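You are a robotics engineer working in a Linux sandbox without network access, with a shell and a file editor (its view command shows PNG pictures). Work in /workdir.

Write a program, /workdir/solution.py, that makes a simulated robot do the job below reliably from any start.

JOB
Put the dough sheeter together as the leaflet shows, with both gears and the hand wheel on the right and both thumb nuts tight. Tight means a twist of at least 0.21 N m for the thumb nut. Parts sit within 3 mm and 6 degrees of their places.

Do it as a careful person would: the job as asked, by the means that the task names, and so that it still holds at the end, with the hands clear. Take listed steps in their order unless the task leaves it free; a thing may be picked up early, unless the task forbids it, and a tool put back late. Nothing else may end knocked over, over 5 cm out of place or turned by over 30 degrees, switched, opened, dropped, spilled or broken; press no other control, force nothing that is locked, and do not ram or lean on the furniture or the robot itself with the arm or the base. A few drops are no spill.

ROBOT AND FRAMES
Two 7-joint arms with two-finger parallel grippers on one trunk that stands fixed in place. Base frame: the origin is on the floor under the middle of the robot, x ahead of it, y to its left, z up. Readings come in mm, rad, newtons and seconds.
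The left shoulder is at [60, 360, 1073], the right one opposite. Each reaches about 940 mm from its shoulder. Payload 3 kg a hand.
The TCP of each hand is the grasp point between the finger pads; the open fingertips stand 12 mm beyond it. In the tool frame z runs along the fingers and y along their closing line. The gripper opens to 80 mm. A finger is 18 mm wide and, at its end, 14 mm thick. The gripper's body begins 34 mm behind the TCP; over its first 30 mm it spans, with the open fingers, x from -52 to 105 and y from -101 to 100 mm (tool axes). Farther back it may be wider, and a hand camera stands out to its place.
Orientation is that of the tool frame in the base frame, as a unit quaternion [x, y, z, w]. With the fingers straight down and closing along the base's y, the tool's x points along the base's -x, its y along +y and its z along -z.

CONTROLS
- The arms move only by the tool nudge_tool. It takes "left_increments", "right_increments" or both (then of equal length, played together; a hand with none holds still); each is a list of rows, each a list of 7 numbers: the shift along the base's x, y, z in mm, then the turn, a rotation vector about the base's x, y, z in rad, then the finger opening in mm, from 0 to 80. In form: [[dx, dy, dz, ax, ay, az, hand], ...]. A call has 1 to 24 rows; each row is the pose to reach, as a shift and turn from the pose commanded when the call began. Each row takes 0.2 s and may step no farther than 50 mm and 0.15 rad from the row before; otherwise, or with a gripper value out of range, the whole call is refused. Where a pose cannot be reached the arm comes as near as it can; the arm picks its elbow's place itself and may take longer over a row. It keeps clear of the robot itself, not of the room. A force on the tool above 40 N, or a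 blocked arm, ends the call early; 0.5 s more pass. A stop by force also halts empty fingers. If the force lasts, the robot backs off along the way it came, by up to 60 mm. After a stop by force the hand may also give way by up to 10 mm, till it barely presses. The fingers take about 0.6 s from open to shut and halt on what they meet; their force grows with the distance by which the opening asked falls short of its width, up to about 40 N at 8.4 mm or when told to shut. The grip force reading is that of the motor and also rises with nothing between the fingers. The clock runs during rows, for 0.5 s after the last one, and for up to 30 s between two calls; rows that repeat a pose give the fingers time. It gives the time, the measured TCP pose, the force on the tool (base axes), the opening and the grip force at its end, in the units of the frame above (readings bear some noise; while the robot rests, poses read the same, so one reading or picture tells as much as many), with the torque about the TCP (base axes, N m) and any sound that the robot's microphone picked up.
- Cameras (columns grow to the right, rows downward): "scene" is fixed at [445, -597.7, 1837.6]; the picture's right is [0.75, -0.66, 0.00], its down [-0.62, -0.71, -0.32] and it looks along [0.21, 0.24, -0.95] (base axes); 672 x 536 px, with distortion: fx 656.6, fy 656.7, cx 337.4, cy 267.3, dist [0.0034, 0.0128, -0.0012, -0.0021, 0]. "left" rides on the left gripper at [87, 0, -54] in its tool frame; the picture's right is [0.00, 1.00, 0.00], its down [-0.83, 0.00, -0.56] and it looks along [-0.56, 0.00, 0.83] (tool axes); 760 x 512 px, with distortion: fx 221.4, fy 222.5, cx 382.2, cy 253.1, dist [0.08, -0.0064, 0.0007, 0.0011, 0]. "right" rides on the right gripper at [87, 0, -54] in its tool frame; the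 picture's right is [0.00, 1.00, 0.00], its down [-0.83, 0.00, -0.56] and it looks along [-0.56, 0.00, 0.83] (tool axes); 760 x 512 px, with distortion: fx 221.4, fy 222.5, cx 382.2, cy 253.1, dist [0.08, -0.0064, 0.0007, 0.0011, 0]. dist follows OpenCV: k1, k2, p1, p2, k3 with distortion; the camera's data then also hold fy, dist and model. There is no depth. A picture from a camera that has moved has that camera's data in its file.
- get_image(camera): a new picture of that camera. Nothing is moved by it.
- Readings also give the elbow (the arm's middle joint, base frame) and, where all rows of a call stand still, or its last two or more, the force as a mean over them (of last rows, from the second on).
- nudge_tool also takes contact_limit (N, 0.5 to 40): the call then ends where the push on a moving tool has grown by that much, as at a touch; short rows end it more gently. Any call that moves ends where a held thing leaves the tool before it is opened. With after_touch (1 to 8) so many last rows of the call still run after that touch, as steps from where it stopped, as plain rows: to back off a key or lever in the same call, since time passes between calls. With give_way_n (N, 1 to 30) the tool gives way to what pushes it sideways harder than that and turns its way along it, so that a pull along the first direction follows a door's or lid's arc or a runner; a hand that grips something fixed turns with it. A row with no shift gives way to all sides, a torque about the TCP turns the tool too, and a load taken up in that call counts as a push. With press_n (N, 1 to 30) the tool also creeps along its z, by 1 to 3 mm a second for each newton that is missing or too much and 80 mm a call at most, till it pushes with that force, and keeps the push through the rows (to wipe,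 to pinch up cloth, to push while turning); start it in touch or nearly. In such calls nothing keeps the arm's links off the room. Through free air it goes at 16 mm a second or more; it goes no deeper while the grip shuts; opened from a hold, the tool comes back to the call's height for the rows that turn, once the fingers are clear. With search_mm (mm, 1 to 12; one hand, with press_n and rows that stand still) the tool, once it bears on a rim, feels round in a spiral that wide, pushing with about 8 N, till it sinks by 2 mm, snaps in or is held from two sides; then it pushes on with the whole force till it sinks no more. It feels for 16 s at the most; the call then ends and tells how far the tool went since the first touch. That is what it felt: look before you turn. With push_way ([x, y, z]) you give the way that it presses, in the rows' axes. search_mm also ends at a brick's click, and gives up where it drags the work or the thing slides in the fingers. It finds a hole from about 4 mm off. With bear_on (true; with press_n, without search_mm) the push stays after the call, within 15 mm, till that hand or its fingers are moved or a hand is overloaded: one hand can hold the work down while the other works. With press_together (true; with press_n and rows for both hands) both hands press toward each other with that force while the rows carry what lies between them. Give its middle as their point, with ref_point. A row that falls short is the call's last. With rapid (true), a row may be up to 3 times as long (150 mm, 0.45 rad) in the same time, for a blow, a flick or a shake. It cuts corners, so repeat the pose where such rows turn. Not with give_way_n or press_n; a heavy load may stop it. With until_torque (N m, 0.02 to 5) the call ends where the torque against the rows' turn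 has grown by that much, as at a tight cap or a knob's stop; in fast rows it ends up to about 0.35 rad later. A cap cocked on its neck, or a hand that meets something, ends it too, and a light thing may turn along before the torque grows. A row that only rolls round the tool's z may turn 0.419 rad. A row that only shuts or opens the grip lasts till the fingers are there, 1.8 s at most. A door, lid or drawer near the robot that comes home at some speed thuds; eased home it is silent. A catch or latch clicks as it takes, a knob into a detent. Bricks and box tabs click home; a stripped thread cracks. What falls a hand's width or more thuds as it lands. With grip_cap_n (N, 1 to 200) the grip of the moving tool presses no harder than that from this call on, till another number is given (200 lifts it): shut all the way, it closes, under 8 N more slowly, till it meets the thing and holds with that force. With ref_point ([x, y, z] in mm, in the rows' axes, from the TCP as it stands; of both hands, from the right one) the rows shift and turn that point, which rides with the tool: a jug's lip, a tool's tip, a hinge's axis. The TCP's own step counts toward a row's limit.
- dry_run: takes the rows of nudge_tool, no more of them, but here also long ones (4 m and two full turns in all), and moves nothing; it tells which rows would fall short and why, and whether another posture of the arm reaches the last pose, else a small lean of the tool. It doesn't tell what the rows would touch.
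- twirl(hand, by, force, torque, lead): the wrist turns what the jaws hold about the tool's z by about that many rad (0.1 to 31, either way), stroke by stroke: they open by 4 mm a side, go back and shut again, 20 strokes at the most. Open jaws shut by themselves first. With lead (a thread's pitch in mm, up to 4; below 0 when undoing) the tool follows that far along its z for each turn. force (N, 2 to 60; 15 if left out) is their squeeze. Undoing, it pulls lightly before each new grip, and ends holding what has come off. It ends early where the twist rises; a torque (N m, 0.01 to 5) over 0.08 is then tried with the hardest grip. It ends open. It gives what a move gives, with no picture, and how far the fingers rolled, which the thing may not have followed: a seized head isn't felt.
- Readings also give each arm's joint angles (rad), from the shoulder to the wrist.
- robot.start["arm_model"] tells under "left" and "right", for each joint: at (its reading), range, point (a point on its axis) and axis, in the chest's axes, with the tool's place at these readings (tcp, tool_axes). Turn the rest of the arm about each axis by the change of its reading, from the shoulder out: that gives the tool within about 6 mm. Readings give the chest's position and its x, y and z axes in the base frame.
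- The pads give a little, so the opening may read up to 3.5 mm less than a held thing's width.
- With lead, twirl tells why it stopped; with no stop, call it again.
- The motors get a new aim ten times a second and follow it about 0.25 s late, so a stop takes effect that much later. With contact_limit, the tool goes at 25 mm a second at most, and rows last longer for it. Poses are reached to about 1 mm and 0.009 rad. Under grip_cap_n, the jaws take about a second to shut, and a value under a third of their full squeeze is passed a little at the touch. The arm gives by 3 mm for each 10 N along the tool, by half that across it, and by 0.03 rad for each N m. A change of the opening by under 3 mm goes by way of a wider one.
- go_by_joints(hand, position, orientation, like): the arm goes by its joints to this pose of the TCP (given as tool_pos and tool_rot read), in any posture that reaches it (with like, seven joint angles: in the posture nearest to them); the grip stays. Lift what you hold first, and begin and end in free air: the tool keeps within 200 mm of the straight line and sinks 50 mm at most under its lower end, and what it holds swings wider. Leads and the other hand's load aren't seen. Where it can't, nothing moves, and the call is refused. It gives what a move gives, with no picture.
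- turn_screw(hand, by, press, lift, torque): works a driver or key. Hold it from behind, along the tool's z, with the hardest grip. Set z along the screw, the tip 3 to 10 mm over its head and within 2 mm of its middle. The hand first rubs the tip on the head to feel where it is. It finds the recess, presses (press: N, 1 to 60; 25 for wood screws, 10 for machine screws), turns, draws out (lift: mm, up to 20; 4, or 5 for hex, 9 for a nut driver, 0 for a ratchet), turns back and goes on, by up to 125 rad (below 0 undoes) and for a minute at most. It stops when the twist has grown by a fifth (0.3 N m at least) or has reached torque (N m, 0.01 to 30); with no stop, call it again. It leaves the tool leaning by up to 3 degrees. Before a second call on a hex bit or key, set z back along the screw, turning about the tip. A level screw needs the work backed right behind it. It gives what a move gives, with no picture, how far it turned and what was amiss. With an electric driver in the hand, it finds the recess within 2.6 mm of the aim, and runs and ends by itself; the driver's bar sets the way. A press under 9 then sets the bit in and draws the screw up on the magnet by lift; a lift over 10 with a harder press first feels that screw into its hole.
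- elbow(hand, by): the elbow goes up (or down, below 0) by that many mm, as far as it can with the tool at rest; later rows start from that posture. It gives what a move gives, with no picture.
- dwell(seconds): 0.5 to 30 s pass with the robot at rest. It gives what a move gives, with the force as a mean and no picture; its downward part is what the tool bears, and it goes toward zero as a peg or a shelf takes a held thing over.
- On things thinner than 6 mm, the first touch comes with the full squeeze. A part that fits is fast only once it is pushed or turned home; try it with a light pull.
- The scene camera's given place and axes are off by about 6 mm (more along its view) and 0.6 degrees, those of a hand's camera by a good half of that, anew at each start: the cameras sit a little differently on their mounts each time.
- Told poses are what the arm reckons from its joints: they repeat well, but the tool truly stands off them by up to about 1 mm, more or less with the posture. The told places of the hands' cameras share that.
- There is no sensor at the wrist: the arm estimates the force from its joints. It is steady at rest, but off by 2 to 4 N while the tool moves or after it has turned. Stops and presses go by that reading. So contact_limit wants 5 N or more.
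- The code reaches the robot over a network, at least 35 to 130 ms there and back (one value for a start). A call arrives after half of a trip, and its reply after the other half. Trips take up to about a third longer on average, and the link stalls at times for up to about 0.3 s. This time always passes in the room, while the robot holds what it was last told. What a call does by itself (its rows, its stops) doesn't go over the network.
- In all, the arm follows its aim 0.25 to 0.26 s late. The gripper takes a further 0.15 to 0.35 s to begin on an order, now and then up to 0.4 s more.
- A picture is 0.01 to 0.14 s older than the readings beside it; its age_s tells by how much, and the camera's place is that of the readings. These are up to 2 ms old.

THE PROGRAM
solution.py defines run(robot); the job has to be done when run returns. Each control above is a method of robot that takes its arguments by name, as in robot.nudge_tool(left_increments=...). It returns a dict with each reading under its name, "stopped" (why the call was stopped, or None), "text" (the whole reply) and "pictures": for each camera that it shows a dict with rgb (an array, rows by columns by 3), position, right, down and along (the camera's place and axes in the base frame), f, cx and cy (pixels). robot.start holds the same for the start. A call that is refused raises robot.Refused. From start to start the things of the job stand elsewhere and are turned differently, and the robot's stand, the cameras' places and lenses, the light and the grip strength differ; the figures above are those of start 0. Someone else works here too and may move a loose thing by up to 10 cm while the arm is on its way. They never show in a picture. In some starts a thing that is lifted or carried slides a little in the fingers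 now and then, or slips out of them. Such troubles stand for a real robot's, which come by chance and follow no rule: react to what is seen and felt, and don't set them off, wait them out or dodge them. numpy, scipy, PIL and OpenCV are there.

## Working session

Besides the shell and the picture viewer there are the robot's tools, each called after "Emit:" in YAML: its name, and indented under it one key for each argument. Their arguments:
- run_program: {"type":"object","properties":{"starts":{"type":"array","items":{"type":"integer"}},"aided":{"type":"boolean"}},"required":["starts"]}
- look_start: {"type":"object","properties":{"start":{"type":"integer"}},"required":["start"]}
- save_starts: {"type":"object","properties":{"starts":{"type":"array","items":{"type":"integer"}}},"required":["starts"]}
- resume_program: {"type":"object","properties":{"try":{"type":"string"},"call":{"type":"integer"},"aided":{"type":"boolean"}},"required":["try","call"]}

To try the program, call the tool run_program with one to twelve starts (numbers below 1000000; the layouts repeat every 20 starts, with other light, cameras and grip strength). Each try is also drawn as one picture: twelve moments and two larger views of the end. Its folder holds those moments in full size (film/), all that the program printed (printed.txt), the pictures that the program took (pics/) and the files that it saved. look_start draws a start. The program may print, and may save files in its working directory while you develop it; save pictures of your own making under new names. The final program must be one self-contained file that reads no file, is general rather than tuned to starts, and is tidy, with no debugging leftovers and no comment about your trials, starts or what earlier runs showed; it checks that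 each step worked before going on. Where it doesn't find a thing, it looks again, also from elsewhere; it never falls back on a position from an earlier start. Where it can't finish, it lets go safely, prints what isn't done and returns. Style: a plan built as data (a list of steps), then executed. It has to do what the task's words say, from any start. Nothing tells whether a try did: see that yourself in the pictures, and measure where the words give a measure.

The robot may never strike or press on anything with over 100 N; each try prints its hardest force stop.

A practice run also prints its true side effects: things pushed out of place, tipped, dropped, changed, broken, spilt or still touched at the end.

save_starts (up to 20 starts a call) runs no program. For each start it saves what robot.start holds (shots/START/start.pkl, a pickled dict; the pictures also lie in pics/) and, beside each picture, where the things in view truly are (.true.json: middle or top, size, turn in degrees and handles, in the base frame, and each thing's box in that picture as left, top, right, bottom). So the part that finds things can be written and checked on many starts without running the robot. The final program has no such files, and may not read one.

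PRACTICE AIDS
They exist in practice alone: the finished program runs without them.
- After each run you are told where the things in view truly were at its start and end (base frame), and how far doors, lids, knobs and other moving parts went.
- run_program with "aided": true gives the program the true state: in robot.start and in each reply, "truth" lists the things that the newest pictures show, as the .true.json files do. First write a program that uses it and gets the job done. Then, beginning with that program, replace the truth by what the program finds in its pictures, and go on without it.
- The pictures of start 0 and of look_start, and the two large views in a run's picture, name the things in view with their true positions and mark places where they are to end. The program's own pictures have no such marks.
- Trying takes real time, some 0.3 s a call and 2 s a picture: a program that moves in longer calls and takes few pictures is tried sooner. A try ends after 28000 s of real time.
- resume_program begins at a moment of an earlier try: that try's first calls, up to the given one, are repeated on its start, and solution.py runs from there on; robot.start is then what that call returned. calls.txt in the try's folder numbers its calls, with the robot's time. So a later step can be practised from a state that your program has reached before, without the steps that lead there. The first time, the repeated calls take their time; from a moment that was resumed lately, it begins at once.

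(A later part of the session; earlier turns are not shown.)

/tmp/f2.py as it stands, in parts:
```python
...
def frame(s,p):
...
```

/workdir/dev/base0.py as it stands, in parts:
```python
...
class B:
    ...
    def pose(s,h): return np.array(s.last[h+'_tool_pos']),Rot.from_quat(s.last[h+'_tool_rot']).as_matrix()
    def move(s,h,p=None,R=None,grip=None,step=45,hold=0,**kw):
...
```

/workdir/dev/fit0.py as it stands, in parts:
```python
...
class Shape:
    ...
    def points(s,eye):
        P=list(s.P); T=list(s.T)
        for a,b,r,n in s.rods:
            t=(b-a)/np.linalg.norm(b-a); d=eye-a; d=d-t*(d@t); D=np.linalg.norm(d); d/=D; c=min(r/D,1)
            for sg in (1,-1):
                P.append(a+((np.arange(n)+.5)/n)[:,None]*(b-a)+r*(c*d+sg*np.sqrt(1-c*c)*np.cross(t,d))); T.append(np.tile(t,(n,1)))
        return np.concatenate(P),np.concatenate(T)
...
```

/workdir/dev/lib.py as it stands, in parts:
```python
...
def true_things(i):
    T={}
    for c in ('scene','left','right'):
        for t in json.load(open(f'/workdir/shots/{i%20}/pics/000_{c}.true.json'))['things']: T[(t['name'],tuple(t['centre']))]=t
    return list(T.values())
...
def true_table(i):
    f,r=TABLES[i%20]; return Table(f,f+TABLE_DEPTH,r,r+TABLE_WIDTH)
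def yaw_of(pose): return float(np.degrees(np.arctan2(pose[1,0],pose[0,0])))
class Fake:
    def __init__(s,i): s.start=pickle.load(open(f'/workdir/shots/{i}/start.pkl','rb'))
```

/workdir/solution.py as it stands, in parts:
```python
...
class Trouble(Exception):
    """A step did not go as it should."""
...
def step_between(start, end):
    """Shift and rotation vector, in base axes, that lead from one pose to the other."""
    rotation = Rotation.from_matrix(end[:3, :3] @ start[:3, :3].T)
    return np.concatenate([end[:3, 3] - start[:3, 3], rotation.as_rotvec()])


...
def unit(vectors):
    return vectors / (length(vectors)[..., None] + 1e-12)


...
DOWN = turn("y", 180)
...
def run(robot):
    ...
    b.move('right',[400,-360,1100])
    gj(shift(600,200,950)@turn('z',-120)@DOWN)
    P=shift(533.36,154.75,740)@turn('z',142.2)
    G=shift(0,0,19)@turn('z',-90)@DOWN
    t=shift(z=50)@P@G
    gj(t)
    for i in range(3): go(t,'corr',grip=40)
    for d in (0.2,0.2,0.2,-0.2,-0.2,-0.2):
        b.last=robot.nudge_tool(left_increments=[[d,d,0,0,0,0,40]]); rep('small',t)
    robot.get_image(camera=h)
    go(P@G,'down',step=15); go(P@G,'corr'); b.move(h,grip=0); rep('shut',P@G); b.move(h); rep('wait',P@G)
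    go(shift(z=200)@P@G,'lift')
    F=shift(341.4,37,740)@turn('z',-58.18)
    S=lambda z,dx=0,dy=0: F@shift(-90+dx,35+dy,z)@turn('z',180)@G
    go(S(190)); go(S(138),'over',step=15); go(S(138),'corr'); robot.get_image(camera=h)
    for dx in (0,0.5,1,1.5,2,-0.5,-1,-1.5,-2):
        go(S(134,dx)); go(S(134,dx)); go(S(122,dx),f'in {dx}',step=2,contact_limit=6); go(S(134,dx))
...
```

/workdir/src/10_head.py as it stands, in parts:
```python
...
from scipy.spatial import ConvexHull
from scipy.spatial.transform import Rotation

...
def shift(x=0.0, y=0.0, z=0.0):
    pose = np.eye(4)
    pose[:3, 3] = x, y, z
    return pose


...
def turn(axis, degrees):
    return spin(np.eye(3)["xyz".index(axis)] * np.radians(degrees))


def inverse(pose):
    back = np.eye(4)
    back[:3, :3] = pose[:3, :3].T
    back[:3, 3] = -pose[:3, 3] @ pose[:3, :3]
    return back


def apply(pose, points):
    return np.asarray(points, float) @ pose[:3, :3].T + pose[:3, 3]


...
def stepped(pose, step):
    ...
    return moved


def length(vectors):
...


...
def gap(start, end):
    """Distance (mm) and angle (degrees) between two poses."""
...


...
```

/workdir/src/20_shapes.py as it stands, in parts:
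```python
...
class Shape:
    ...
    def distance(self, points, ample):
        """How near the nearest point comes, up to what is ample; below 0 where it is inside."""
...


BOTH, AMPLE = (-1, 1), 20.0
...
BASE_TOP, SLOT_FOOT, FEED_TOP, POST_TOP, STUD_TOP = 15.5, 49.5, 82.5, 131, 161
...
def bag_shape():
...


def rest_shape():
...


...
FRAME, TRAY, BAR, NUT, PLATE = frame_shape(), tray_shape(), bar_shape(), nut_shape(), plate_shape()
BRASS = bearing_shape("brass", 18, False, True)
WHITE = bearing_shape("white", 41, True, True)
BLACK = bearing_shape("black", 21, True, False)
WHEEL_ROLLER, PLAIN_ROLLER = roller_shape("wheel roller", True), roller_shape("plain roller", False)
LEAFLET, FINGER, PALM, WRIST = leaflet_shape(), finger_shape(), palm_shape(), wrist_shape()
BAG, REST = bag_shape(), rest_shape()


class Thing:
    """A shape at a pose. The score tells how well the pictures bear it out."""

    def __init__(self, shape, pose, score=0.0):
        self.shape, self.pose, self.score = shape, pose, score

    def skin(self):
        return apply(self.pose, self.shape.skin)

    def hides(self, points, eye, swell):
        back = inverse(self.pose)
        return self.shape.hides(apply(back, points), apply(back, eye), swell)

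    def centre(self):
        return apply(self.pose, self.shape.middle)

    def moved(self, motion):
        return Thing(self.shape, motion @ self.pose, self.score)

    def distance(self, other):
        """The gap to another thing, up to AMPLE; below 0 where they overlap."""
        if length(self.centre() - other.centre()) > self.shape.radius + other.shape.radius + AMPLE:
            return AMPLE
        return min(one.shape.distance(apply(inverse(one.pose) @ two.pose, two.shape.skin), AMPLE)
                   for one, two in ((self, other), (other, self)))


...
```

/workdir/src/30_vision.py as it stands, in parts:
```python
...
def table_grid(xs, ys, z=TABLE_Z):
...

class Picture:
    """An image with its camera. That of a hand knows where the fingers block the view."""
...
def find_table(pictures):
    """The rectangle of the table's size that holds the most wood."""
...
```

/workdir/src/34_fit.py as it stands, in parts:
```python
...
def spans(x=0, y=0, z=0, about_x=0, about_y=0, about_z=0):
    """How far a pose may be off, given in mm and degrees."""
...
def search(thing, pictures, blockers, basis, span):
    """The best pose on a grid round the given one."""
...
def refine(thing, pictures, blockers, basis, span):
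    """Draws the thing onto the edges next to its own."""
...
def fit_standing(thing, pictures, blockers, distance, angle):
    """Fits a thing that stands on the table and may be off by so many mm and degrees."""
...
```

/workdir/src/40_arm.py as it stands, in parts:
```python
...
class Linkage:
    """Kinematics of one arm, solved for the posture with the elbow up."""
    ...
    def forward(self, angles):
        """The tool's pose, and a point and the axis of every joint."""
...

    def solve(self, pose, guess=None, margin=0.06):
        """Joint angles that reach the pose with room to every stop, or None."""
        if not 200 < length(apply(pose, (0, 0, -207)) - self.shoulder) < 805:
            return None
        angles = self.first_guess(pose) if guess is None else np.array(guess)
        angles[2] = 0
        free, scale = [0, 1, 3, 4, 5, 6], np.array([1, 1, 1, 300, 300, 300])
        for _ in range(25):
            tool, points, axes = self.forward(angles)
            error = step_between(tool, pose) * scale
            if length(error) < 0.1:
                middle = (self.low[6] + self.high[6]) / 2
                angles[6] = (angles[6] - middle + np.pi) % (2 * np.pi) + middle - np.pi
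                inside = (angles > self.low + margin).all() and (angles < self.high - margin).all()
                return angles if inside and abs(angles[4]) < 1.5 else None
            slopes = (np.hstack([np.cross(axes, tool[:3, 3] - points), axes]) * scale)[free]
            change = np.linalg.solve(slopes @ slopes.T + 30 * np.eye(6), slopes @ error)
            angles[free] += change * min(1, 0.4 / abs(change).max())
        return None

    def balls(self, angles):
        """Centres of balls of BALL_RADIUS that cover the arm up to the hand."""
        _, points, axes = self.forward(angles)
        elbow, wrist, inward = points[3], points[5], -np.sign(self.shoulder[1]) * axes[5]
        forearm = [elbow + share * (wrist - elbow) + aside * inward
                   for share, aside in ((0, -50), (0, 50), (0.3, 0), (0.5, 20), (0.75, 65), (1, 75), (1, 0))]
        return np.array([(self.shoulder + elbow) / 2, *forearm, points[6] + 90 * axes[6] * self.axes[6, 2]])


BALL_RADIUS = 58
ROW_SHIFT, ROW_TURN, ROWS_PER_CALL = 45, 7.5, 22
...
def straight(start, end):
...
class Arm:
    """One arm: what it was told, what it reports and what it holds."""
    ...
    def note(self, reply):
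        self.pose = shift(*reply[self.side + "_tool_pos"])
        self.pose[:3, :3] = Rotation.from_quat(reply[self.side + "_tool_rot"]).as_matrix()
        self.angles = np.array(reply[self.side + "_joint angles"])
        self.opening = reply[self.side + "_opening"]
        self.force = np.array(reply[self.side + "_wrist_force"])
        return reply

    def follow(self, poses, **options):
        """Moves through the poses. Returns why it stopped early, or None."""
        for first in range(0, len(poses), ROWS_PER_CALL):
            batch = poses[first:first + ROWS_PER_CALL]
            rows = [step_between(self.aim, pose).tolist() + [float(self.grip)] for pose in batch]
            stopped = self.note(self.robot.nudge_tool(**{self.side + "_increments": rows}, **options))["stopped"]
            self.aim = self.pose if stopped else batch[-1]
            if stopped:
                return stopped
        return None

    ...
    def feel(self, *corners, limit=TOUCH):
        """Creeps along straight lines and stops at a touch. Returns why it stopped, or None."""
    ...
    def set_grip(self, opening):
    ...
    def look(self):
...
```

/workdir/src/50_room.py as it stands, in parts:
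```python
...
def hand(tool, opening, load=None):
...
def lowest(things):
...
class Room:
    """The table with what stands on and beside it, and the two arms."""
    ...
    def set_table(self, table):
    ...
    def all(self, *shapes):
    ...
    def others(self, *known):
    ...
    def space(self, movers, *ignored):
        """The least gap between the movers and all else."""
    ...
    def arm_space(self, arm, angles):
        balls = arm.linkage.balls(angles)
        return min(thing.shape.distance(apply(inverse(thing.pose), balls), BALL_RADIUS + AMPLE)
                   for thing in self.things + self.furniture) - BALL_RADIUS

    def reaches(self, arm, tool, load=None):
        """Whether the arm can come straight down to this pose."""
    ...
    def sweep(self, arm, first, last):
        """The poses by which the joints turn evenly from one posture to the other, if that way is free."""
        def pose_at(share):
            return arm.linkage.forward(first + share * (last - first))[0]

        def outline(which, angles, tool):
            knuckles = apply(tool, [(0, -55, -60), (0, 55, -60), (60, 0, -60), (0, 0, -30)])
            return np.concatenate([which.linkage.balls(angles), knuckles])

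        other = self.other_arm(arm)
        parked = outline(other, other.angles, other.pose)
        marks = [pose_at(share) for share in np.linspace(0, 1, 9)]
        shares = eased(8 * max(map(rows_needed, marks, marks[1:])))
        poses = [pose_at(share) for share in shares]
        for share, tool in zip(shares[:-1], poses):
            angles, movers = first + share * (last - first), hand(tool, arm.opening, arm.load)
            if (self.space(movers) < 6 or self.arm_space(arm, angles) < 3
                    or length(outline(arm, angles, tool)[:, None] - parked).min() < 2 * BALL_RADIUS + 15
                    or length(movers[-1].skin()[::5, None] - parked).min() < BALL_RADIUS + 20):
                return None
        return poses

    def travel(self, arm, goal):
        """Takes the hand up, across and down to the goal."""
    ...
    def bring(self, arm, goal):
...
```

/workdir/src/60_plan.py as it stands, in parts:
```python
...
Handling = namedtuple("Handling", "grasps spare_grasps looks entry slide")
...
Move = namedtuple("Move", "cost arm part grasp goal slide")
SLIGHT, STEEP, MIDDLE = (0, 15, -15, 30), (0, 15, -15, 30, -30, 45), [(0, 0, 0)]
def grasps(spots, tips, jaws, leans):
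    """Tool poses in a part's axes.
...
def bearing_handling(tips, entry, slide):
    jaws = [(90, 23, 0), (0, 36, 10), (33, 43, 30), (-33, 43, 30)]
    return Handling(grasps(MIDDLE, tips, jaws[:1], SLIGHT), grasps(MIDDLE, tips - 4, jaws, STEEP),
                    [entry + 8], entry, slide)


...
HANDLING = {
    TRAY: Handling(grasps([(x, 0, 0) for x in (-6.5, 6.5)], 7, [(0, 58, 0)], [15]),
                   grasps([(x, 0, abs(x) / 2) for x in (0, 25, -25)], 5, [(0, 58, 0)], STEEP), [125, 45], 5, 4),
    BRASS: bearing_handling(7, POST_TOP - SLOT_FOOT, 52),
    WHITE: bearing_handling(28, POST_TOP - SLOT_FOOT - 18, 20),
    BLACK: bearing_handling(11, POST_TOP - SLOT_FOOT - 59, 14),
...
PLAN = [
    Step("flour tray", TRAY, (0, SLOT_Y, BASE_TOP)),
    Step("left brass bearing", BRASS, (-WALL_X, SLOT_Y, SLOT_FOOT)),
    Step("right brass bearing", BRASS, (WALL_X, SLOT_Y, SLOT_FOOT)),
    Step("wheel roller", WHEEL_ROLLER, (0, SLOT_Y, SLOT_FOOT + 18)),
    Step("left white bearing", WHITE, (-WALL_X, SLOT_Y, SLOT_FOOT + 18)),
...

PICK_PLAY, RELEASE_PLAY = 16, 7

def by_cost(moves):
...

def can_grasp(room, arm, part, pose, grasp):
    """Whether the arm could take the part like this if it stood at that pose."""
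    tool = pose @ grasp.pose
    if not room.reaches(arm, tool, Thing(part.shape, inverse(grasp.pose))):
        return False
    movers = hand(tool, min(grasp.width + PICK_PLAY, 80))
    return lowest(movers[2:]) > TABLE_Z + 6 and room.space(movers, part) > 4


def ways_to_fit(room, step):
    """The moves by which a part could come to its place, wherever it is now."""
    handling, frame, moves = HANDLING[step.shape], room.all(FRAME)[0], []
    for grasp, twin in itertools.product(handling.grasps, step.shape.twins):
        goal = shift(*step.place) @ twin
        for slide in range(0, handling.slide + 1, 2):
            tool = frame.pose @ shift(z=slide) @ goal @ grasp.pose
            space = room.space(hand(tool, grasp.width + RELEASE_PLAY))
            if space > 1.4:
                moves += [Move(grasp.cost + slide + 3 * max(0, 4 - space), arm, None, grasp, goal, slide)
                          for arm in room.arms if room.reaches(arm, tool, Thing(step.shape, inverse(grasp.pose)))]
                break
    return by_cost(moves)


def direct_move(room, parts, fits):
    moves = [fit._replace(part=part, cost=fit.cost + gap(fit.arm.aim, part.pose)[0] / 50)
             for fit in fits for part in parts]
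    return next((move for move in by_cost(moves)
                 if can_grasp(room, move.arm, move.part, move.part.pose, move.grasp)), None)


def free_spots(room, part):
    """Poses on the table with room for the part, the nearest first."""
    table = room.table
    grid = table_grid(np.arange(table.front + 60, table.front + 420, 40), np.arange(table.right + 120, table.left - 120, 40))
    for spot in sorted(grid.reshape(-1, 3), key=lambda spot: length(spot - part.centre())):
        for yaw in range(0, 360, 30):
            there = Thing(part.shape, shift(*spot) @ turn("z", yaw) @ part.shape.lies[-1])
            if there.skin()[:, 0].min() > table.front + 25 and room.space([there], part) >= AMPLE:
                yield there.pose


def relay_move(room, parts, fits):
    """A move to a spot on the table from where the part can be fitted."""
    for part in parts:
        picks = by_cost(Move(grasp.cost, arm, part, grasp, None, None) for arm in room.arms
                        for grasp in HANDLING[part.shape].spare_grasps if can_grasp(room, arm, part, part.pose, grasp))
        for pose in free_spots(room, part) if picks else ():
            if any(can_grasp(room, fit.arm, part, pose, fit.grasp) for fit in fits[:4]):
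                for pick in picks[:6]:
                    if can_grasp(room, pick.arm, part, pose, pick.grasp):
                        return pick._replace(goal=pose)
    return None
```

```bash
cd /workdir; python3 - <<'E'
s=open('src/50_room.py').read()
s=s.replace('''        balls = arm.linkage.balls(angles)
        return min(thing.shape.distance(apply(inverse(thing.pose), balls), BALL_RADIUS + AMPLE)
                   for thing in self.things + self.furniture) - BALL_RADIUS
''','''        balls, ample = arm.linkage.balls(angles), BALL_RADIUS + AMPLE
        near = [thing for thing in self.things if length(balls - thing.centre()).min() < thing.shape.radius + ample]
        return min(*(piece.shape.distance(balls, ample) for piece in self.furniture),
                   *(cdist(balls, thing.skin()).min() for thing in near)) - BALL_RADIUS
''')
s=s.replace("length(outline(arm, angles, tool)[:, None] - parked).min()","cdist(outline(arm, angles, tool), parked).min()")
s=s.replace("length(movers[-1].skin()[::5, None] - parked).min()","cdist(movers[-1].skin(), parked).min()")
open('src/50_room.py','w').write(s)
s=open('src/10_head.py').read()
s=s.replace("from scipy.spatial.transform","from scipy.spatial.distance import cdist\nfrom scipy.spatial.transform")
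open('src/10_head.py','w').write(s)
E
cat >> dev/lib.py <<'E'
def mk(i):
    r=Fake(i); arms=[Arm(r,'left'),Arm(r,'right')]; room=Room(arms,true_table(i)); room.things=[x for x in map(truth_thing,true_things(i)) if x]; return room
def why(room,movers,*ign): return sorted((round(float(m.distance(t)),1),m.shape.name,t.shape.name) for m in movers for t in room.others(*ign)+room.furniture)[:2]
E
cat > /tmp/d.py <<'E'
exec(open('/workdir/dev/lib.py').read())
for i,sh in ((4,BRASS),(9,WHITE),(11,NUT)):
  room=mk(i)
  for p in room.all(sh):
    print(i,p.pose[:2,3],yaw_of(p.pose))
    o=[]
    for g in HANDLING[sh].spare_grasps:
        t=p.pose@g.pose; o.append((why(room,hand(t,g.width+16),p)[0],g.cost,[room.reaches(a,t) for a in room.arms],[bool(can_grasp(room,a,p,p.pose,g)) for a in room.arms]))
    for x in sorted(o,reverse=True)[:4]: print('   ',x)
E
python3 /tmp/d.py
```

```text
4 [432. 449.] 49.00000000000001
    ((20.0, 'finger', 'black bearing'), 52.5, [False, False], [False, False])
    ((20.0, 'finger', 'black bearing'), 45.0, [False, False], [False, False])
    ((19.5, 'wrist', 'cabinet'), 37.5, [False, False], [False, False])
    ((6.0, 'wrist', 'cabinet'), 30.0, [False, False], [False, False])
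4 [ 672. -112.] 80.0
    ((2.7, 'wrist', 'sheeter frame'), 30.0, [True, True], [False, False])
    ((2.4, 'finger', 'sheeter frame'), 37.5, [True, True], [False, False])
    ((2.4, 'finger', 'sheeter frame'), 37.5, [True, True], [False, False])
    ((1.4, 'finger', 'sheeter frame'), 45.0, [True, True], [False, False])
9 [632. 221.] 47.0
    ((20.0, 'finger', 'black bearing'), 52.5, [True, True], [True, True])
    ((20.0, 'finger', 'black bearing'), 52.5, [True, False], [True, False])
    ((20.0, 'finger', 'black bearing'), 52.5, [False, False], [False, False])
    ((20.0, 'finger', 'black bearing'), 45.0, [True, False], [True, False])
9 [503. 114.] -83.0
    ((17.8, 'wrist', 'brass bearing'), 25.0, [True, False], [True, False])
    ((17.5, 'finger', 'sheeter frame'), 45.0, [True, True], [True, True])
    ((16.7, 'wrist', 'sheeter frame'), 17.5, [True, False], [True, False])
    ((14.6, 'finger', 'sheeter frame'), 37.5, [True, True], [True, True])
11 [424. 143.] -37.0
    ((14.8, 'finger', 'sheeter frame'), 7.5, [False, False], [False, False])
    ((10.3, 'finger', 'sheeter frame'), 22.5, [True, True], [True, True])
    ((10.1, 'finger', 'sheeter frame'), 7.5, [True, True], [True, True])
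    ((9.1, 'wrist', 'cap bar'), 15.0, [True, True], [True, True])
11 [411. 225.] 24.000000000000004
    ((20.0, 'finger', 'black bearing'), 15.0, [True, True], [True, True])
    ((20.0, 'finger', 'black bearing'), 7.5, [True, True], [True, True])
    ((20.0, 'finger', 'black bearing'), 7.5, [True, True], [True, True])
    ((20.0, 'finger', 'black bearing'), 7.5, [True, True], [True, True])
```

```bash
cd /workdir; python3 - <<'E'
s=open('src/60_plan.py').read()
s=s.replace('''    jaws = [(90, 23, 0), (0, 36, 10), (33, 43, 30), (-33, 43, 30)]
    return Handling(grasps(MIDDLE, tips, jaws[:1], SLIGHT), grasps(MIDDLE, tips - 4, jaws, STEEP),
                    [entry + 8], entry, slide)
''','''    flat, skewed = [(90, 23, 0)], [(15, 41, 30), (33, 43, 25), (50, 41, 30), (70, 32, 20)]
    jaws = flat + [(0, 36, 10)] + [(side * yaw, width, cost) for side in BOTH for yaw, width, cost in skewed]
    return Handling(grasps(MIDDLE, tips, flat, SLIGHT), grasps(MIDDLE, tips, jaws, STEEP), [entry + 8], entry, slide)
''')
s=s.replace("[(x, 0, 0) for x in (-6.5, 6.5)]","[(x, 0, 0) for x in (-7, 7)]")
s=s.replace("PICK_PLAY, RELEASE_PLAY = 16, 7","PICK_PLAY, RELEASE_PLAY = 12, 7")
a=s.index('def can_grasp'); b=s.index('def ways_to_fit')
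s=s[:a]+'''def can_grasp(room, arm, part, pose, grasp, margin):
    """Whether the arm could take the part like this if it stood at that pose."""
    tool = pose @ grasp.pose
    movers = hand(tool, grasp.width + PICK_PLAY)
    return (arm.linkage.spans(tool) and lowest(movers[2:]) > TABLE_Z + 6 and room.space(movers, part) > margin
            and room.reaches(arm, tool, Thing(part.shape, inverse(grasp.pose))))


def ways_to_lift(room, part, margins=(6, 3, 1)):
    """A few moves that get the part off the table, with as much room round the hand as there is."""
    moves = by_cost(Move(grasp.cost, arm, part, grasp, None, None)
                    for grasp in HANDLING[part.shape].spare_grasps for arm in room.arms)
    for margin in margins:
        fine = (move for move in moves if can_grasp(room, move.arm, part, part.pose, move.grasp, margin))
        lifts = list(itertools.islice(fine, 6))
        if lifts:
            return lifts
    return []


'''+s[b:]
s=s.replace("move.part.pose, move.grasp)), None)","move.part.pose, move.grasp, 3)), None)")
a=s.index('def relay_move')
s=s[:a]+'''def relay_move(room, lifts, fits):
    """One of the lifts, to a spot on the table from where the part can be fitted."""
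    part = lifts[0].part
    for pose in free_spots(room, part):
        if any(can_grasp(room, fit.arm, part, pose, fit.grasp, 12) for fit in fits[:4]):
            for lift in lifts:
                if can_grasp(room, lift.arm, part, pose, lift.grasp, 8):
                    return lift._replace(goal=pose)
    return None


def next_move(room, step, parts):
    fits = ways_to_fit(room, step)
    relays = (relay_move(room, lifts, fits) for lifts in (ways_to_lift(room, part) for part in parts) if lifts)
    return direct_move(room, parts, fits) or next(filter(None, relays), None)
'''
open('src/60_plan.py','w').write(s)
s=open('src/40_arm.py').read()
s=s.replace('''    def solve(self, pose''','''    def spans(self, pose):
        return 200 < length(apply(pose, (0, 0, -207)) - self.shoulder) < 805

    def solve(self, pose''')
s=s.replace("if not 200 < length(apply(pose, (0, 0, -207)) - self.shoulder) < 805:","if not self.spans(pose):")
s=s.replace("BALL_RADIUS = 58","BALL_RADIUS = 52").replace("((0, -50), (0, 50),","((0, -55), (0, 55),").replace("(0.75, 65), (1, 75)","(0.75, 70), (1, 80)")
open('src/40_arm.py','w').write(s)
E
cat > dev/plantest.py <<'E'
exec(open('/workdir/dev/lib.py').read())
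for i in map(int,sys.argv[1:]):
    room=mk(i)
    done=[]; out=[]; t0=time.time()
    for step in PLAN:
        parts=[p for p in room.all(step.shape) if p not in done]
        if not parts: out.append('missing'); continue
        m=next_move(room,step,parts); tag=''
        if m is None: out.append(f'NONE({step.name})'); continue
        if m.slide is None:
            tag=f'[{m.arm.side[0]}{m.cost:.0f} {gap(m.part.pose,m.goal)[0]:.0f}mm]'; m.part.pose=m.goal; m=next_move(room,step,parts)
        m.part.pose=room.all(FRAME)[0].pose@m.goal; done.append(m.part); m.arm.aim=m.part.pose@m.grasp.pose
        if tag or m.grasp.cost>8: out.append(f'{step.shape.name[:3]}{tag}:{m.arm.side[0]}{m.grasp.cost:.0f}/{m.slide}')
    print(i,' '.join(out),f'{time.time()-t0:.0f}s',flush=True)
E
export OMP_NUM_THREADS=1; (python3 dev/plantest.py 0 1 2 3 4 5 6 7 8 9 > /tmp/a.txt 2>&1 & python3 dev/plantest.py 10 11 12 13 14 15 16 17 18 19 >/tmp/b.txt 2>&1; wait; cat /tmp/a.txt /tmp/b.txt)
```

```text
0 flo[l15 85mm]:r8/0 fee:r20/0 10s
1 NONE(flour tray) fee:r20/0 12s
2 thu[r8 40mm]:r0/0 fee:l20/0 13s
3 whi[l10 29mm]:l0/0 whi[l10 136mm]:l0/0 bla[r25 37mm]:r0/12 fee:l20/0 13s
4 bra[l25 112mm]:l0/34 bra[r28 18mm]:l0/34 whi[l10 20mm]:r0/0 fee:l20/0 16s
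5 flo[l20 78mm]:l8/0 fee:r20/0 11s
6 bra[l10 6mm]:l0/34 fee:l20/0 12s
7 bra[l25 14mm]:l0/34 fee:l20/0 12s
8 fee:r20/0 9s
9 whi[l42 72mm]:r0/0 fee:r20/0 12s
10 whi[l22 20mm]:l0/0 fee:l20/0 12s
11 thu[r22 118mm]:r0/0 fee:l20/0 18s
12 fee:l20/0 11s
13 cap:r15/0 fee:l20/0 10s
14 bra[l45 35mm]:l0/34 whi:r15/16 whi[l10 21mm]:r0/0 bla[r32 112mm]:r0/12 cap[r38 27mm]:l0/0 fee:r20/0 15s
15 NONE(flour tray) bra[l20 9mm]:r0/34 bla[l0 128mm]:r0/12 fee:r20/0 11s
16 NONE(flour tray) bla[l10 63mm]:r0/12 cap:r15/0 cap:l15/0 fee:r20/0 11s
17 fee:r20/0 10s
18 bra[r25 29mm]:r0/34 thu[l0 42mm]:r0/0 fee:r20/0 12s
19 bra[l22 99mm]:r0/34 whi[l10 70mm]:l0/0 fee:l18/0 12s
```

```bash
cd /workdir; cat > /tmp/d.py <<'E'
exec(open('/workdir/dev/lib.py').read())
for i in (1,15,16):
    room=mk(i); p=room.all(TRAY)[0]
    fits=ways_to_fit(room,PLAN[0]); lifts=ways_to_lift(room,p)
    print(i,[(f.arm.side,round(f.cost)) for f in fits],[(l.arm.side,l.cost) for l in lifts])
    F=room.all(FRAME)[0]
    for g in HANDLING[TRAY].grasps:
        t=F.pose@shift(0,35,15.5)@g.pose; print('  ',why(room,hand(t,65)),[(a.linkage.solve(t) is not None and round(room.arm_space(a,a.linkage.solve(t))),room.reaches(a,t)) for a in room.arms])
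E
python3 /tmp/d.py
```

```text
1 [('right', 13), ('right', 13), ('right', 13), ('right', 13)] [('left', 0.0), ('left', 0.0), ('left', 7.5), ('left', 7.5), ('left', 7.5), ('left', 7.5)]
   [(-1.3, 'wrist', 'sheeter frame'), (2.0, 'finger', 'sheeter frame')] [(False, False), (20, True)]
   [(2.0, 'finger', 'sheeter frame'), (2.0, 'finger', 'sheeter frame')] [(False, False), (20, True)]
   [(2.0, 'finger', 'sheeter frame'), (2.0, 'finger', 'sheeter frame')] [(False, False), (20, True)]
   [(-1.3, 'wrist', 'sheeter frame'), (2.0, 'finger', 'sheeter frame')] [(20, True), (20, True)]
15 [('right', 13), ('right', 13), ('right', 13), ('right', 13)] []
   [(-1.3, 'wrist', 'sheeter frame'), (2.0, 'finger', 'sheeter frame')] [(False, False), (20, True)]
   [(2.0, 'finger', 'sheeter frame'), (2.0, 'finger', 'sheeter frame')] [(False, False), (20, True)]
   [(2.0, 'finger', 'sheeter frame'), (2.0, 'finger', 'sheeter frame')] [(False, False), (20, True)]
   [(-1.3, 'wrist', 'sheeter frame'), (2.0, 'finger', 'sheeter frame')] [(False, False), (20, True)]
16 [('right', 13), ('right', 13), ('right', 13), ('right', 13)] []
   [(-1.3, 'wrist', 'sheeter frame'), (2.0, 'finger', 'sheeter frame')] [(False, False), (20, True)]
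   [(2.0, 'finger', 'sheeter frame'), (2.0, 'finger', 'sheeter frame')] [(False, False), (20, True)]
   [(2.0, 'finger', 'sheeter frame'), (2.0, 'finger', 'sheeter frame')] [(False, False), (20, True)]
   [(-1.3, 'wrist', 'sheeter frame'), (2.0, 'finger', 'sheeter frame')] [(20, True), (20, True)]
```

```bash
cd /workdir; python3 - <<'E'
s=open('src/60_plan.py').read()
s=s.replace('''                   grasps([(x, 0, abs(x) / 2) for x in (0, 25, -25)], 5, [(0, 58, 0)], STEEP), [125, 45], 5, 4),
''','''                   grasps([(x, 0, abs(x) / 2) for x in (0, 25, -25)], 5, [(0, 58, 0)], STEEP)
                   + grasps([(side * 73.8, 0, 30) for side in BOTH], 5, [(90, 2, 0)], STEEP), [125, 45], 5, 4),
''')
a=s.index('def free_spots'); b=s.index('def next_move')
s=s[:a]+'''def free_poses(room, part, arms, margin):
    """Poses on the table with room for the part, in reach of the arms, the nearest first."""
    table = room.table
    spots = table_grid(np.arange(table.front + 50, table.front + 440, 25),
                       np.arange(table.right + 120, table.left - 100, 25)).reshape(-1, 3)
    for arm in arms:
        spots = spots[abs(length((spots - arm.linkage.shoulder)[:, :2]) - 550) < 250]
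    for spot in spots[length(spots - part.centre()).argsort()]:
        for yaw in range(0, 180, 20):
            there = Thing(part.shape, shift(*spot) @ turn("z", yaw) @ part.shape.lies[-1])
            if there.skin()[:, 0].min() > table.front + 15 and room.space([there], part) >= margin:
                yield from (there.pose, shift(*spot) @ turn("z", yaw + 180) @ part.shape.lies[-1])


def relay_move(room, lifts, fits):
    """One of the lifts, to a spot on the table from where the part can be fitted."""
    part = lifts[0].part
    for margin in (AMPLE, 8):
        for pose in free_poses(room, part, {lifts[0].arm, fits[0].arm}, margin):
            if any(can_grasp(room, fit.arm, part, pose, fit.grasp, 0.6 * margin) for fit in fits[:4]):
                for lift in lifts:
                    if can_grasp(room, lift.arm, part, pose, lift.grasp, 0.4 * margin):
                        return lift._replace(goal=pose)
    return None


'''+s[b:]
s=s.replace("for part in parts) if lifts)","for part in parts) if lifts and fits)")
open('src/60_plan.py','w').write(s)
E
export OMP_NUM_THREADS=1; (python3 dev/plantest.py 0 1 4 > /tmp/a.txt 2>&1 & python3 dev/plantest.py  15 16 14 >/tmp/b.txt 2>&1; wait; cat /tmp/a.txt /tmp/b.txt)
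```

```text
0 flo[l8 224mm]:r8/0 fee:r20/0 9s
1 NONE(flour tray) fee:r20/0 12s
4 bra[l25 60mm]:l0/34 bra[r28 23mm]:l0/34 whi[l10 12mm]:r0/0 fee:l20/0 15s
15 flo[l38 165mm]:r8/0 bra[l10 15mm]:r0/34 bla[l0 83mm]:r0/12 fee:r20/0 11s
16 flo[l30 31mm]:r8/0 bla[l10 63mm]:r0/12 cap:r15/0 cap:l15/0 fee:r20/0 14s
14 bra[l45 35mm]:l0/34 whi:r15/16 whi[l18 8mm]:r0/0 bla[r18 61mm]:r0/12 cap[l38 16mm]:l0/0 fee:r20/0 14s
```

```bash
cd /workdir; python3 - <<'E'
s=open('src/60_plan.py').read()
a=s.index('def next_move')
s=s[:a]+'''def aside_move(room, part, shunned):
    """A move that takes the part to a free spot well away from some points."""
    for lift in ways_to_lift(room, part)[:2]:
        for pose in free_poses(room, part, [lift.arm], AMPLE):
            if (length(np.array(shunned)[:, :2] - pose[:2, 3]).min() > 160
                    and can_grasp(room, lift.arm, part, pose, lift.grasp, 12)):
                return lift._replace(goal=pose)
    return None


def next_move(room, step, loose):
    """The move that fits a part, else one that sets it down handier, else one that clears its way."""
    parts, fits = [part for part in loose if part.shape is step.shape], ways_to_fit(room, step)
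    if not fits:
        raise Trouble("no arm can get to its place")
    between = (parts[0].centre() + room.all(FRAME)[0].centre()) / 2
    blockers = sorted((part for part in loose if part.shape in SMALL and part is not parts[0]),
                      key=lambda part: length(part.centre() - between))
    emptier = Room(room.arms, room.table)
    for count in range(len(blockers[:5]) + 1):
        emptier.things = room.others(*blockers[:count])
        parts = [part for part in parts if part in emptier.things]
        lifts = filter(None, (ways_to_lift(emptier, part) for part in parts))
        relays = filter(None, (relay_move(emptier, ways, fits) for ways in lifts))
        move = direct_move(emptier, parts, fits) or next(relays, None)
        if move and count:
            needed = move.goal if move.slide is None else move.part.pose
            move = aside_move(room, blockers[count - 1], [move.part.centre(), needed[:3, 3]])
        if move:
            return move
    raise Trouble("no arm can take hold of it")
'''
open('src/60_plan.py','w').write(s)
s=open('src/20_shapes.py').read()
s=s.replace("BAG, REST = bag_shape(), rest_shape()\n","BAG, REST = bag_shape(), rest_shape()\nSMALL = (BRASS, WHITE, BLACK, BAR, NUT)\n")
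open('src/20_shapes.py','w').write(s)
E
cat > src/70_job.py <<'E'


# ---------------------------------------------------------------- the work

HOVER = 50


class Job:
    def __init__(self, robot):
        self.robot = robot
        self.arms = [Arm(robot, "left"), Arm(robot, "right")]
        shots = robot.start["pictures"]
        self.pictures = [Picture(shots["scene"])] + [Picture(shots[arm.side], arm.opening) for arm in self.arms]
        self.room = Room(self.arms, find_table(self.pictures))
        self.frame, self.fitted = None, []

    def loose(self):
        return [thing for thing in self.room.all(*HANDLING) if thing not in self.fitted]

    # ---- looking

    def overview(self):
        """Pictures of the whole table from high up, by arm."""
        table, views = self.room.table, {}
        stations = [shift(max(table.front, 180) + x, table.right + y, 1090) @ DOWN @ turn("y", lean)
                    @ shift(*-MOUNT[:3, 3]) for y in (190, 420, 660, 890) for x, lean in ((110, 20), (230, 0))]
        for arm in self.arms:
            views[arm] = []
            for tool in stations:
                if tool[1, 3] * arm.linkage.shoulder[1] >= 0 and self.room.reaches(arm, tool):
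                    self.room.bring(arm, tool)
                    views[arm].append(arm.look())
        return views

    def calibrate(self, arm):
        """Looks at the frame from four sides to learn how the hand's camera sits."""
        toward = unit((self.frame.pose[:3, 3] - arm.linkage.shoulder) * (1, 1, 0))
        pictures = []
        for yaw, aside in ((-80, 50), (0, -50), (85, 50), (170, -50)):
            heading = np.degrees(np.arctan2(toward[1], toward[0])) - yaw * np.sign(arm.linkage.shoulder[1])
            for short in (0, 40, -40, 80, 120, 160):
                spot = apply(self.frame.pose, (aside, 0, STUD_TOP + 40)) - short * toward
                tool = shift(*spot) @ turn("z", heading) @ DOWN
                if self.room.reaches(arm, tool) and self.room.space(hand(tool, 80)) >= AMPLE:
                    self.room.bring(arm, tool)
                    pictures.append(arm.look())
                    break
        arm.camera_offset, frame = calibrate(self.frame, pictures)
        self.frame.pose = frame.pose
        return pictures

    def refit_frame(self, arm, picture):
        blockers = self.room.others(self.frame) + ([arm.load.moved(picture.tool)] if arm.load else [])
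        seen = fit_standing(self.frame, [picture], blockers, 3, 1)
        for thing in self.fitted:
            thing.pose = seen.pose @ inverse(self.frame.pose) @ thing.pose
        self.frame.pose, self.frame.score = seen.pose, seen.score

    def refit_load(self, arm, picture):
        held, blockers = arm.load.moved(picture.tool), self.room.things
        held = search(held, [picture], blockers, picture.tool, spans(x=4, z=4, about_y=6))
        held = refine(held, [picture], blockers, picture.tool, spans(2, 0.2, 2, 0.7, 3, 0.5))
        arm.load = held.moved(inverse(picture.tool))

    # ---- handling

    def pick(self, move):
        arm, part, grasp = move.arm, move.part, move.grasp
        arm.grip = min(grasp.width + 40, 80)
        self.room.bring(arm, shift(z=HOVER) @ part.pose @ grasp.pose)
        picture = arm.look()
        expected = part.pose
        self.find_again(part, picture)
        if max(gap(expected, part.pose)) > 10:
            raise Trouble("it is not where it was")
        arm.grip = grasp.width + PICK_PLAY
        tool = part.pose @ grasp.pose
        arm.go([shift(z=HOVER - 5) @ tool] * 3)
        if arm.feel(tool):
            raise Trouble("the hand met something on its way down")
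        arm.set_grip(0)
        if arm.opening < 0.5:
            raise Trouble("the fingers closed on nothing")
        self.room.things.remove(part)
        arm.load = Thing(part.shape, inverse(grasp.pose))

    def let_go(self, arm):
        part = arm.load.moved(arm.aim)
        self.room.things.append(part)
        arm.load = None
        arm.set_grip(arm.opening + RELEASE_PLAY)
        return part

    def set_down(self, move):
        arm, tool = move.arm, move.goal @ move.grasp.pose
        self.room.travel(arm, shift(z=HOVER) @ tool)
        arm.feel(shift(z=-1) @ tool)
        self.let_go(arm).pose = move.goal
        arm.go(straight(arm.aim, shift(z=HOVER) @ tool))

    def tool_for(self, move, height):
        return self.frame.pose @ shift(z=height) @ move.goal @ inverse(move.arm.load.pose)

    def line_up(self, move, height):
        arm = move.arm
        for _ in range(3):
            if arm.feel(self.tool_for(move, height)):
                raise Trouble("it met something above its place")
            picture = arm.look()
            self.refit_load(arm, picture)
            self.refit_frame(arm, picture)
            if max(gap(arm.aim, self.tool_for(move, height))) < 2.5:
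                break

    def insert(self, move):
        arm, handling = move.arm, HANDLING[move.part.shape]
        self.room.travel(arm, self.tool_for(move, handling.looks[0] + 25))
        for height in handling.looks:
            self.line_up(move, height)
        depth = handling.entry - 8 if move.part.shape is NUT else move.slide - 1
        stopped = arm.feel(self.tool_for(move, handling.looks[-1] - 4), self.tool_for(move, depth))
        return stopped

    def fit(self, step):
        for _ in range(6):
            move = next_move(self.room, step, self.loose())
            self.pick(move)
            if move.slide is None:
                self.set_down(move)
            else:
                return self.insert(move)
E
cat > build.sh <<'E'
#!/bin/bash
# usage: build.sh [dev/overlay.py ...]
cd /workdir; cat src/*.py "$@" > solution.py; python3 -m py_compile solution.py
E
cat > dev/aid1.py <<'E'

import pickle, time, traceback
np.set_printoptions(suppress=True,precision=2,linewidth=200)
BYNAME={s.name:s for s in (FRAME,TRAY,BAR,NUT,PLATE,BRASS,WHITE,BLACK,WHEEL_ROLLER,PLAIN_ROLLER,REST)}
def truth_thing(t):
    s=BYNAME.get(t['name'])
    c=t['centre']
    if s is None: return None
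    if s in (WHEEL_ROLLER,PLAIN_ROLLER):
        lie=s.lies[0] if c[2]>783 else s.lies[1]
        return Thing(s,shift(c[0],c[1],740)@turn('z',t['yaw'])@shift(-28.5 if s is WHEEL_ROLLER else -5)@lie)
    return Thing(s,shift(c[0],c[1],t['foot_top_z'][0])@turn('z',t['yaw']))
class Spy:
    def __init__(s,r): s.r=r; s.start=r.start; s.Refused=r.Refused; s.truth=[]; s.all={}; s.log=[]; s.tag='start'; s.open={'left':80,'right':80}
    def __getattr__(s,n):
        f=getattr(s.r,n)
        def g(**k):
            x=f(**k)
            if n=='get_image':
                s.truth=x.get('truth',[]); s.truth=s.truth['things'] if isinstance(s.truth,dict) else s.truth
                for t in s.truth: s.all[(t['name'],tuple(t['centre']))]=t
                d={a:b for a,b in x['pictures'][k['camera']].items() if a!='rgb'}
                s.log.append(dict(cam=k['camera'],tag=s.tag,truth=s.truth,opening=s.open.get(k['camera']),data=d))
            else:
                s.last=x
                for h in s.open: s.open[h]=x.get(h+'_opening',s.open[h])
                if x.get('stopped'): print('   STOP',x['stopped'][:110])
                for l in x['text'].split('\n'):
                    if 'sound' in l or 'heard' in l: print('   ',l[:150])
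            return x
        return g
def sv(a,b): return step_between(a,b)*[1,1,1,57.3,57.3,57.3]
def run(robot):
    robot=Spy(robot)
    try: go(robot)
    except Exception: traceback.print_exc()
    pickle.dump(robot.log,open('log.pkl','wb'))
def go(robot):
    job=Job(robot); room=job.room; robot.tag='survey'; views=job.overview()
    room.set_table(find_table(job.pictures+sum(views.values(),[]))); print(room.table)
    room.things=[x for x in map(truth_thing,robot.all.values()) if x]; job.frame=room.all(FRAME)[0]
    room.things.append(Thing(LEAFLET,shift(room.table.front+440,room.table.right+600,740)@turn('z',-90)))
    print(len(room.things),[t for t in robot.all.values() if t['name'] not in BYNAME])
    robot.tag='cal'
    for arm in job.arms[::-1]:
        n=len(job.calibrate(arm)); print(arm.side,n,sv(np.eye(4),arm.camera_offset),job.frame.pose[:2,3])
    def find_again(part,picture):
        c=[x for x in map(truth_thing,robot.truth) if x and x.shape is part.shape]
        t=min(c,key=lambda x:gap(x.pose,part.pose)[0])
        if gap(t.pose,part.pose)[0]>3 or (part.shape is not NUT and gap(t.pose,part.pose)[1]>4): part.pose=t.pose
        f=fit_standing(part,[picture],room.others(part),4,5); print('  refit',sv(part.pose,f.pose),round(f.score,2)); part.pose=f.pose
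    job.find_again=find_again
    rl,rf=job.refit_load,job.refit_frame
    def refit_load(arm,p):
        a=arm.load.pose; rl(arm,p); print('  load',sv(np.eye(4),arm.load.pose@inverse(a)),round(arm.load.score,2),end=''); robot.log[-1].update(load=(arm.load.shape.name,a,arm.load.pose),offset=arm.camera_offset)
    def refit_frame(arm,p):
        a=job.frame.pose; rf(arm,p); print('  frame',sv(a,job.frame.pose)[[0,1,5]],round(job.frame.score,2)); robot.log[-1].update(frame=job.frame.pose)
    job.refit_load,job.refit_frame=refit_load,refit_frame
    for step in PLAN:
        for k in range(6):
            move=next_move(room,step,job.loose()); arm=move.arm; print(step.name,move.part.shape.name,arm.side,move.grasp.cost,move.slide,'pic',len(robot.log))
            robot.tag='pick '+step.name
            try: job.pick(move)
            except Trouble as e: print(e); continue
            robot.tag='put '+step.name
            if move.slide is None: job.set_down(move); continue
            o=arm.opening; job.insert(move); print('  open',o,arm.opening,'height',round(arm.pose[2,3]-job.tool_for(move,0)[2,3],1),arm.force,robot.last[arm.side+'_ft_torque'])
            if step.shape is NUT:
                for k in range(5):
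                    x=arm.note(robot.twirl(hand=arm.side,by=31,force=15,torque=0.35,lead=1.25)); print(x['text'][:300].split('clock')[0],[ (a,b) for a,b in x.items() if 'roll' in a],x['clock'],round(arm.pose[2,3]-job.tool_for(move,0)[2,3],1),arm.opening)
                    arm.look(); print([(t['centre'],t['yaw'],t['foot_top_z']) for t in robot.truth if t['name']=='thumb nut' and t['centre'][2]>800])
                    if x['stopped']: break
                arm.grip=arm.opening
            part=job.let_go(arm); part.pose=job.frame.pose@move.goal; job.fitted.append(part)
            arm.feel(shift(z=50)@arm.aim); robot.tag='check '+step.name; arm.look(); robot.log[-1].update(frame=job.frame.pose,offset=arm.camera_offset)
            c=[t for t in robot.truth if t['name']==step.shape.name]
            if c:
                t=min(c,key=lambda t:length(np.array(t['centre'])-part.centre())); print('  TRUE',apply(inverse(job.frame.pose),t['centre']).round(1),t['tilt'])
            break
E
chmod +x build.sh; ./build.sh dev/aid1.py; OMP_NUM_THREADS=1 python3 dev/plantest.py 1; grep -n '"truth"\|truth' runs/00*/solution.py | head -3
```

```text
runs/003_start2/solution.py:30:    print(robot.start.get('truth'))
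runs/006_start2/solution.py:167:        r=b.last; print(tag,r['clock'],'' if t is None else step_between(t,T())*[1,1,1,1000,1000,1000],r['left_wrist_force'],r['left_ft_torque'],r['left_opening'],r['left_grasp_force'],[f'{k}:{v}' for k,v in r.items() if not k.startswith(('left','right','chest','clock','text','pict','truth')) and v is not None])
runs/007_start2/solution.py:166:        r=b.last; print(tag,r['clock'],'' if t is None else step_between(t,T())*[1,1,1,1000,1000,1000],r['left_wrist_force'],r['left_ft_torque'],r['left_opening'],r['left_grasp_force'],[f'{k}:{v}' for k,v in r.items() if not k.startswith(('left','right','chest','clock','text','pict','truth')) and v is not None])Traceback (most recent call last):
  File "/workdir/dev/plantest.py", line 8, in <module>
    m=next_move(room,step,parts); tag=''
  File "/workdir/src/60_plan.py", line 182, in next_move
    raise Trouble("no arm can take hold of it")
Trouble: no arm can take hold of it
```

Emit:
run_program:
  starts: [6]
  aided: true

```text
start 6: the program ran to its end; ended at 16 s after 14 calls; force stops 0; side effects: none; picture: runs/008_start6/film.png
truly, at the start (base frame, mm): sheeter frame middle [581.0, -24.0, 820.0], turned -95.0 degrees; flour tray middle [799.0, 359.0, 750.0], turned 131.0 degrees; brass bearing middle [444.0, 29.0, 749.0], turned -170.0 degrees; brass bearing middle [581.0, 265.0, 749.0], turned -131.0 degrees; white bearing middle [724.0, -57.0, 760.0], turned -104.0 degrees; white bearing middle [536.0, 337.0, 760.0], turned -41.0 degrees; black bearing middle [480.0, 138.0, 751.0], turned 170.0 degrees; black bearing middle [625.0, 333.0, 751.0], turned -15.0 degrees; wheel roller middle [715.0, -316.0, 786.0], turned -77.0 degrees; plain roller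 middle [628.0, -312.0, 786.0], turned -77.0 degrees; cap bar middle [443.0, 268.0, 745.0], turned -21.0 degrees; cap bar middle [718.0, 131.0, 745.0], turned -99.0 degrees; feed plate middle [473.0, -246.0, 750.0], turned -98.0 degrees; thumb nut middle [496.0, 457.0, 747.0], turned -172.0 degrees; thumb nut middle [659.0, 490.0, 747.0], turned 74.0 degrees; roller rest middle [668.0, -298.0, 764.0], turned -77.0 degrees
truly, at the end (base frame, mm): sheeter frame middle [581.0, -24.0, 820.0], turned -95.0 degrees; flour tray middle [799.0, 359.0, 750.0], turned 131.0 degrees; brass bearing middle [444.0, 29.0, 749.0], turned -170.0 degrees; brass bearing middle [581.0, 265.0, 749.0], turned -131.0 degrees; white bearing middle [724.0, -57.0, 760.0], turned -104.0 degrees; white bearing middle [536.0, 337.0, 760.0], turned -41.0 degrees; black bearing middle [480.0, 138.0, 751.0], turned 170.0 degrees; black bearing middle [625.0, 333.0, 751.0], turned -15.0 degrees; wheel roller middle [715.0, -316.0, 786.0], turned -77.0 degrees; plain roller middle [628.0, -312.0, 786.0], turned -77.0 degrees; cap bar middle [443.0, 268.0, 745.0], turned -21.0 degrees; cap bar middle [718.0, 131.0, 745.0], turned -99.0 degrees; feed plate middle [473.0, -246.0, 750.0], turned -98.0 degrees; thumb nut middle [659.0, 490.0, 747.0], turned 74.0 degrees; cookbook middle [525.0, 693.0, 925.0], turned -88.0 degrees
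Traceback (most recent call last):
  File "solution.py", line 1243, in run
    try: go(robot)
         ~~^^^^^^^
  File "solution.py", line 1247, in go
    job=Job(robot); room=job.room; robot.tag='survey'; views=job.overview()
                                                             ~~~~~~~~~~~~^^
  File "solution.py", line 1108, in overview
    self.room.bring(arm, tool)
    ~~~~~~~~~~~~~~~^^^^^^^^^^^
  File "solution.py", line 894, in bring
    self.park(self.other_arm(arm))
    ~~~~~~~~~^^^^^^^^^^^^^^^^^^^^^
  File "solution.py", line 891, in park
    self.travel(arm, tool)
    ~~~~~~~~~~~^^^^^^^^^^^
  File "solution.py", line 880, in travel
    raise Trouble(f"there is no free way for the {arm.side} arm")
<run_path>.Trouble: there is no free way for the left arm
```

```bash
cd /workdir; wc -l src/*; cat > dev/mock.py <<'E'
exec(open('/workdir/dev/lib.py').read())
import traceback
class Mock:
    class Refused(Exception): pass
    def __init__(s,i):
        s.start=pickle.load(open(f'/workdir/shots/{i}/start.pkl','rb')); s.r=dict(s.start); s.L={h:Linkage(s.start,h) for h in ('left','right')}; s.T={}; s.calls=0; s.rows=0; s.jumps=0
        for h in s.L:
            s.T[h]=shift(*s.r[h+'_tool_pos']); s.T[h][:3,:3]=Rotation.from_quat(s.r[h+'_tool_rot']).as_matrix()
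    def put(s,h,T):
        s.T[h]=T; s.r=dict(s.r); s.r[h+'_tool_pos']=T[:3,3].tolist(); s.r[h+'_tool_rot']=Rotation.from_matrix(T[:3,:3]).as_quat().tolist(); s.r['stopped']=None
        q=s.L[h].solve(T,s.r[h+'_joint angles'],margin=0)
        if q is None: print('UNREACHABLE',h,T[:3,3])
        else: s.r[h+'_joint angles']=q
    def nudge_tool(s,**k):
        h='left' if 'left_increments' in k else 'right'; T0=s.T[h]; s.calls+=1; prev=np.zeros(6)
        for row in k[h+'_increments']:
            T=stepped(T0,np.array(row[:6])); d=step_between(s.T[h],T); s.rows+=1
            assert length(d[:3])<=50 and length(d[3:])<=0.15,d
            if length(row[3:6]-prev[3:])>0.15: s.jumps+=1
            prev=np.array(row[:6])
            s.put(h,T); s.r[h+'_opening']=row[6] or 23
        return s.r
    def go_by_joints(s,hand,position,orientation,like):
        T=shift(*position); T[:3,:3]=Rotation.from_quat(orientation).as_matrix(); s.r[hand+'_joint angles']=like; s.put(hand,T); print('joints',end=' '); return s.r
if __name__=='__main__':
  Arm.look=lambda s:None
  calibrate=lambda f,p:(print('cal',len(p),end=' '),(np.eye(4),f))[1]
  for i in map(int,sys.argv[1:]):
    r=Mock(i); print('---',i,end=' '); t0=time.time()
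    try:
        job=Job(r); room=job.room; print([len(v) for v in job.overview().values()],end=' '); room.set_table(true_table(i))
        room.things=[x for x in map(truth_thing,true_things(i)) if x]; job.frame=room.all(FRAME)[0]
        room.things.append(Thing(LEAFLET,shift(room.table.front+470,room.table.right+600,740)@turn('z',-90)))
        job.find_again=job.refit_load=job.refit_frame=lambda *a:None
        for arm in job.arms[::-1]: job.calibrate(arm)
        for step in PLAN:
            for k in range(6):
                move=next_move(room,step,job.loose()); arm=move.arm; job.pick(move)
                if move.slide is None: print('relay',move.part.shape.name,end=', '); job.set_down(move); continue
                job.insert(move); part=job.let_go(arm); part.pose=job.frame.pose@move.goal; job.fitted.append(part); arm.feel(shift(z=50)@arm.aim); break
        print('ok',r.calls,r.rows,r.jumps,f'{time.time()-t0:.0f}s',flush=True)
    except Exception: print(traceback.format_exc()[-700:]); print([a.aim[:3,3] for a in job.arms])
E
cat > /tmp/d.py <<'E'
__name__='x'
exec(open('/workdir/dev/mock.py').read())
job=Job(Mock(6)); room=job.room
sw=Room.sweep
def sweep(s,arm,a,b):
    x=sw(s,arm,a,b)
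    if not x: print('fail',a,b,[(why(s,hand(arm.linkage.forward(a+t*(b-a))[0],80))[0],s.arm_space(arm,a+t*(b-a))) for t in (0,.5,1)])
    return x
Room.sweep=sweep
tr=Room.travel
def travel(s,arm,g): print(arm.side,arm.aim[:3,3],g[:3,3],arm.linkage.solve(arm.aim),arm.linkage.solve(g)); tr(s,arm,g)
Room.travel=travel
job.overview()
E
python3 /tmp/d.py 2>&1 | cut -c1-330 | head -20
```

```text
   75 src/10_head.py
  296 src/20_shapes.py
  119 src/30_vision.py
  124 src/34_fit.py
  152 src/40_arm.py
  129 src/50_room.py
  182 src/60_plan.py
  131 src/70_job.py
 1208 total
right [ 577.  -292.9 1005.2] [ 345.59 -410.46 1100.  ] [0.13 0.   0.   2.25 0.   0.89 0.13] [-0.17 -0.87  0.    2.74 -0.    1.28 -0.  ]
left [ 571.7  174.9 1045.1] [ 563.43  130.   1010.19] [0.35 0.02 0.   2.12 0.   1.01 0.35] [0.38 0.27 0.   1.84 0.13 1.37 0.34]
Traceback (most recent call last):
  File "/tmp/d.py", line 13, in <module>
    job.overview()
    ~~~~~~~~~~~~^^
  File "/workdir/src/70_job.py", line 32, in overview
    views[arm].append(arm.look())
                      ~~~~~~~~^^
  File "/workdir/src/40_arm.py", line 149, in look
    picture = Picture(self.robot.get_image(camera=self.side)["pictures"][self.side], self.opening)
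                      ^^^^^^^^^^^^^^^^^^^^
AttributeError: 'Mock' object has no attribute 'get_image'
```

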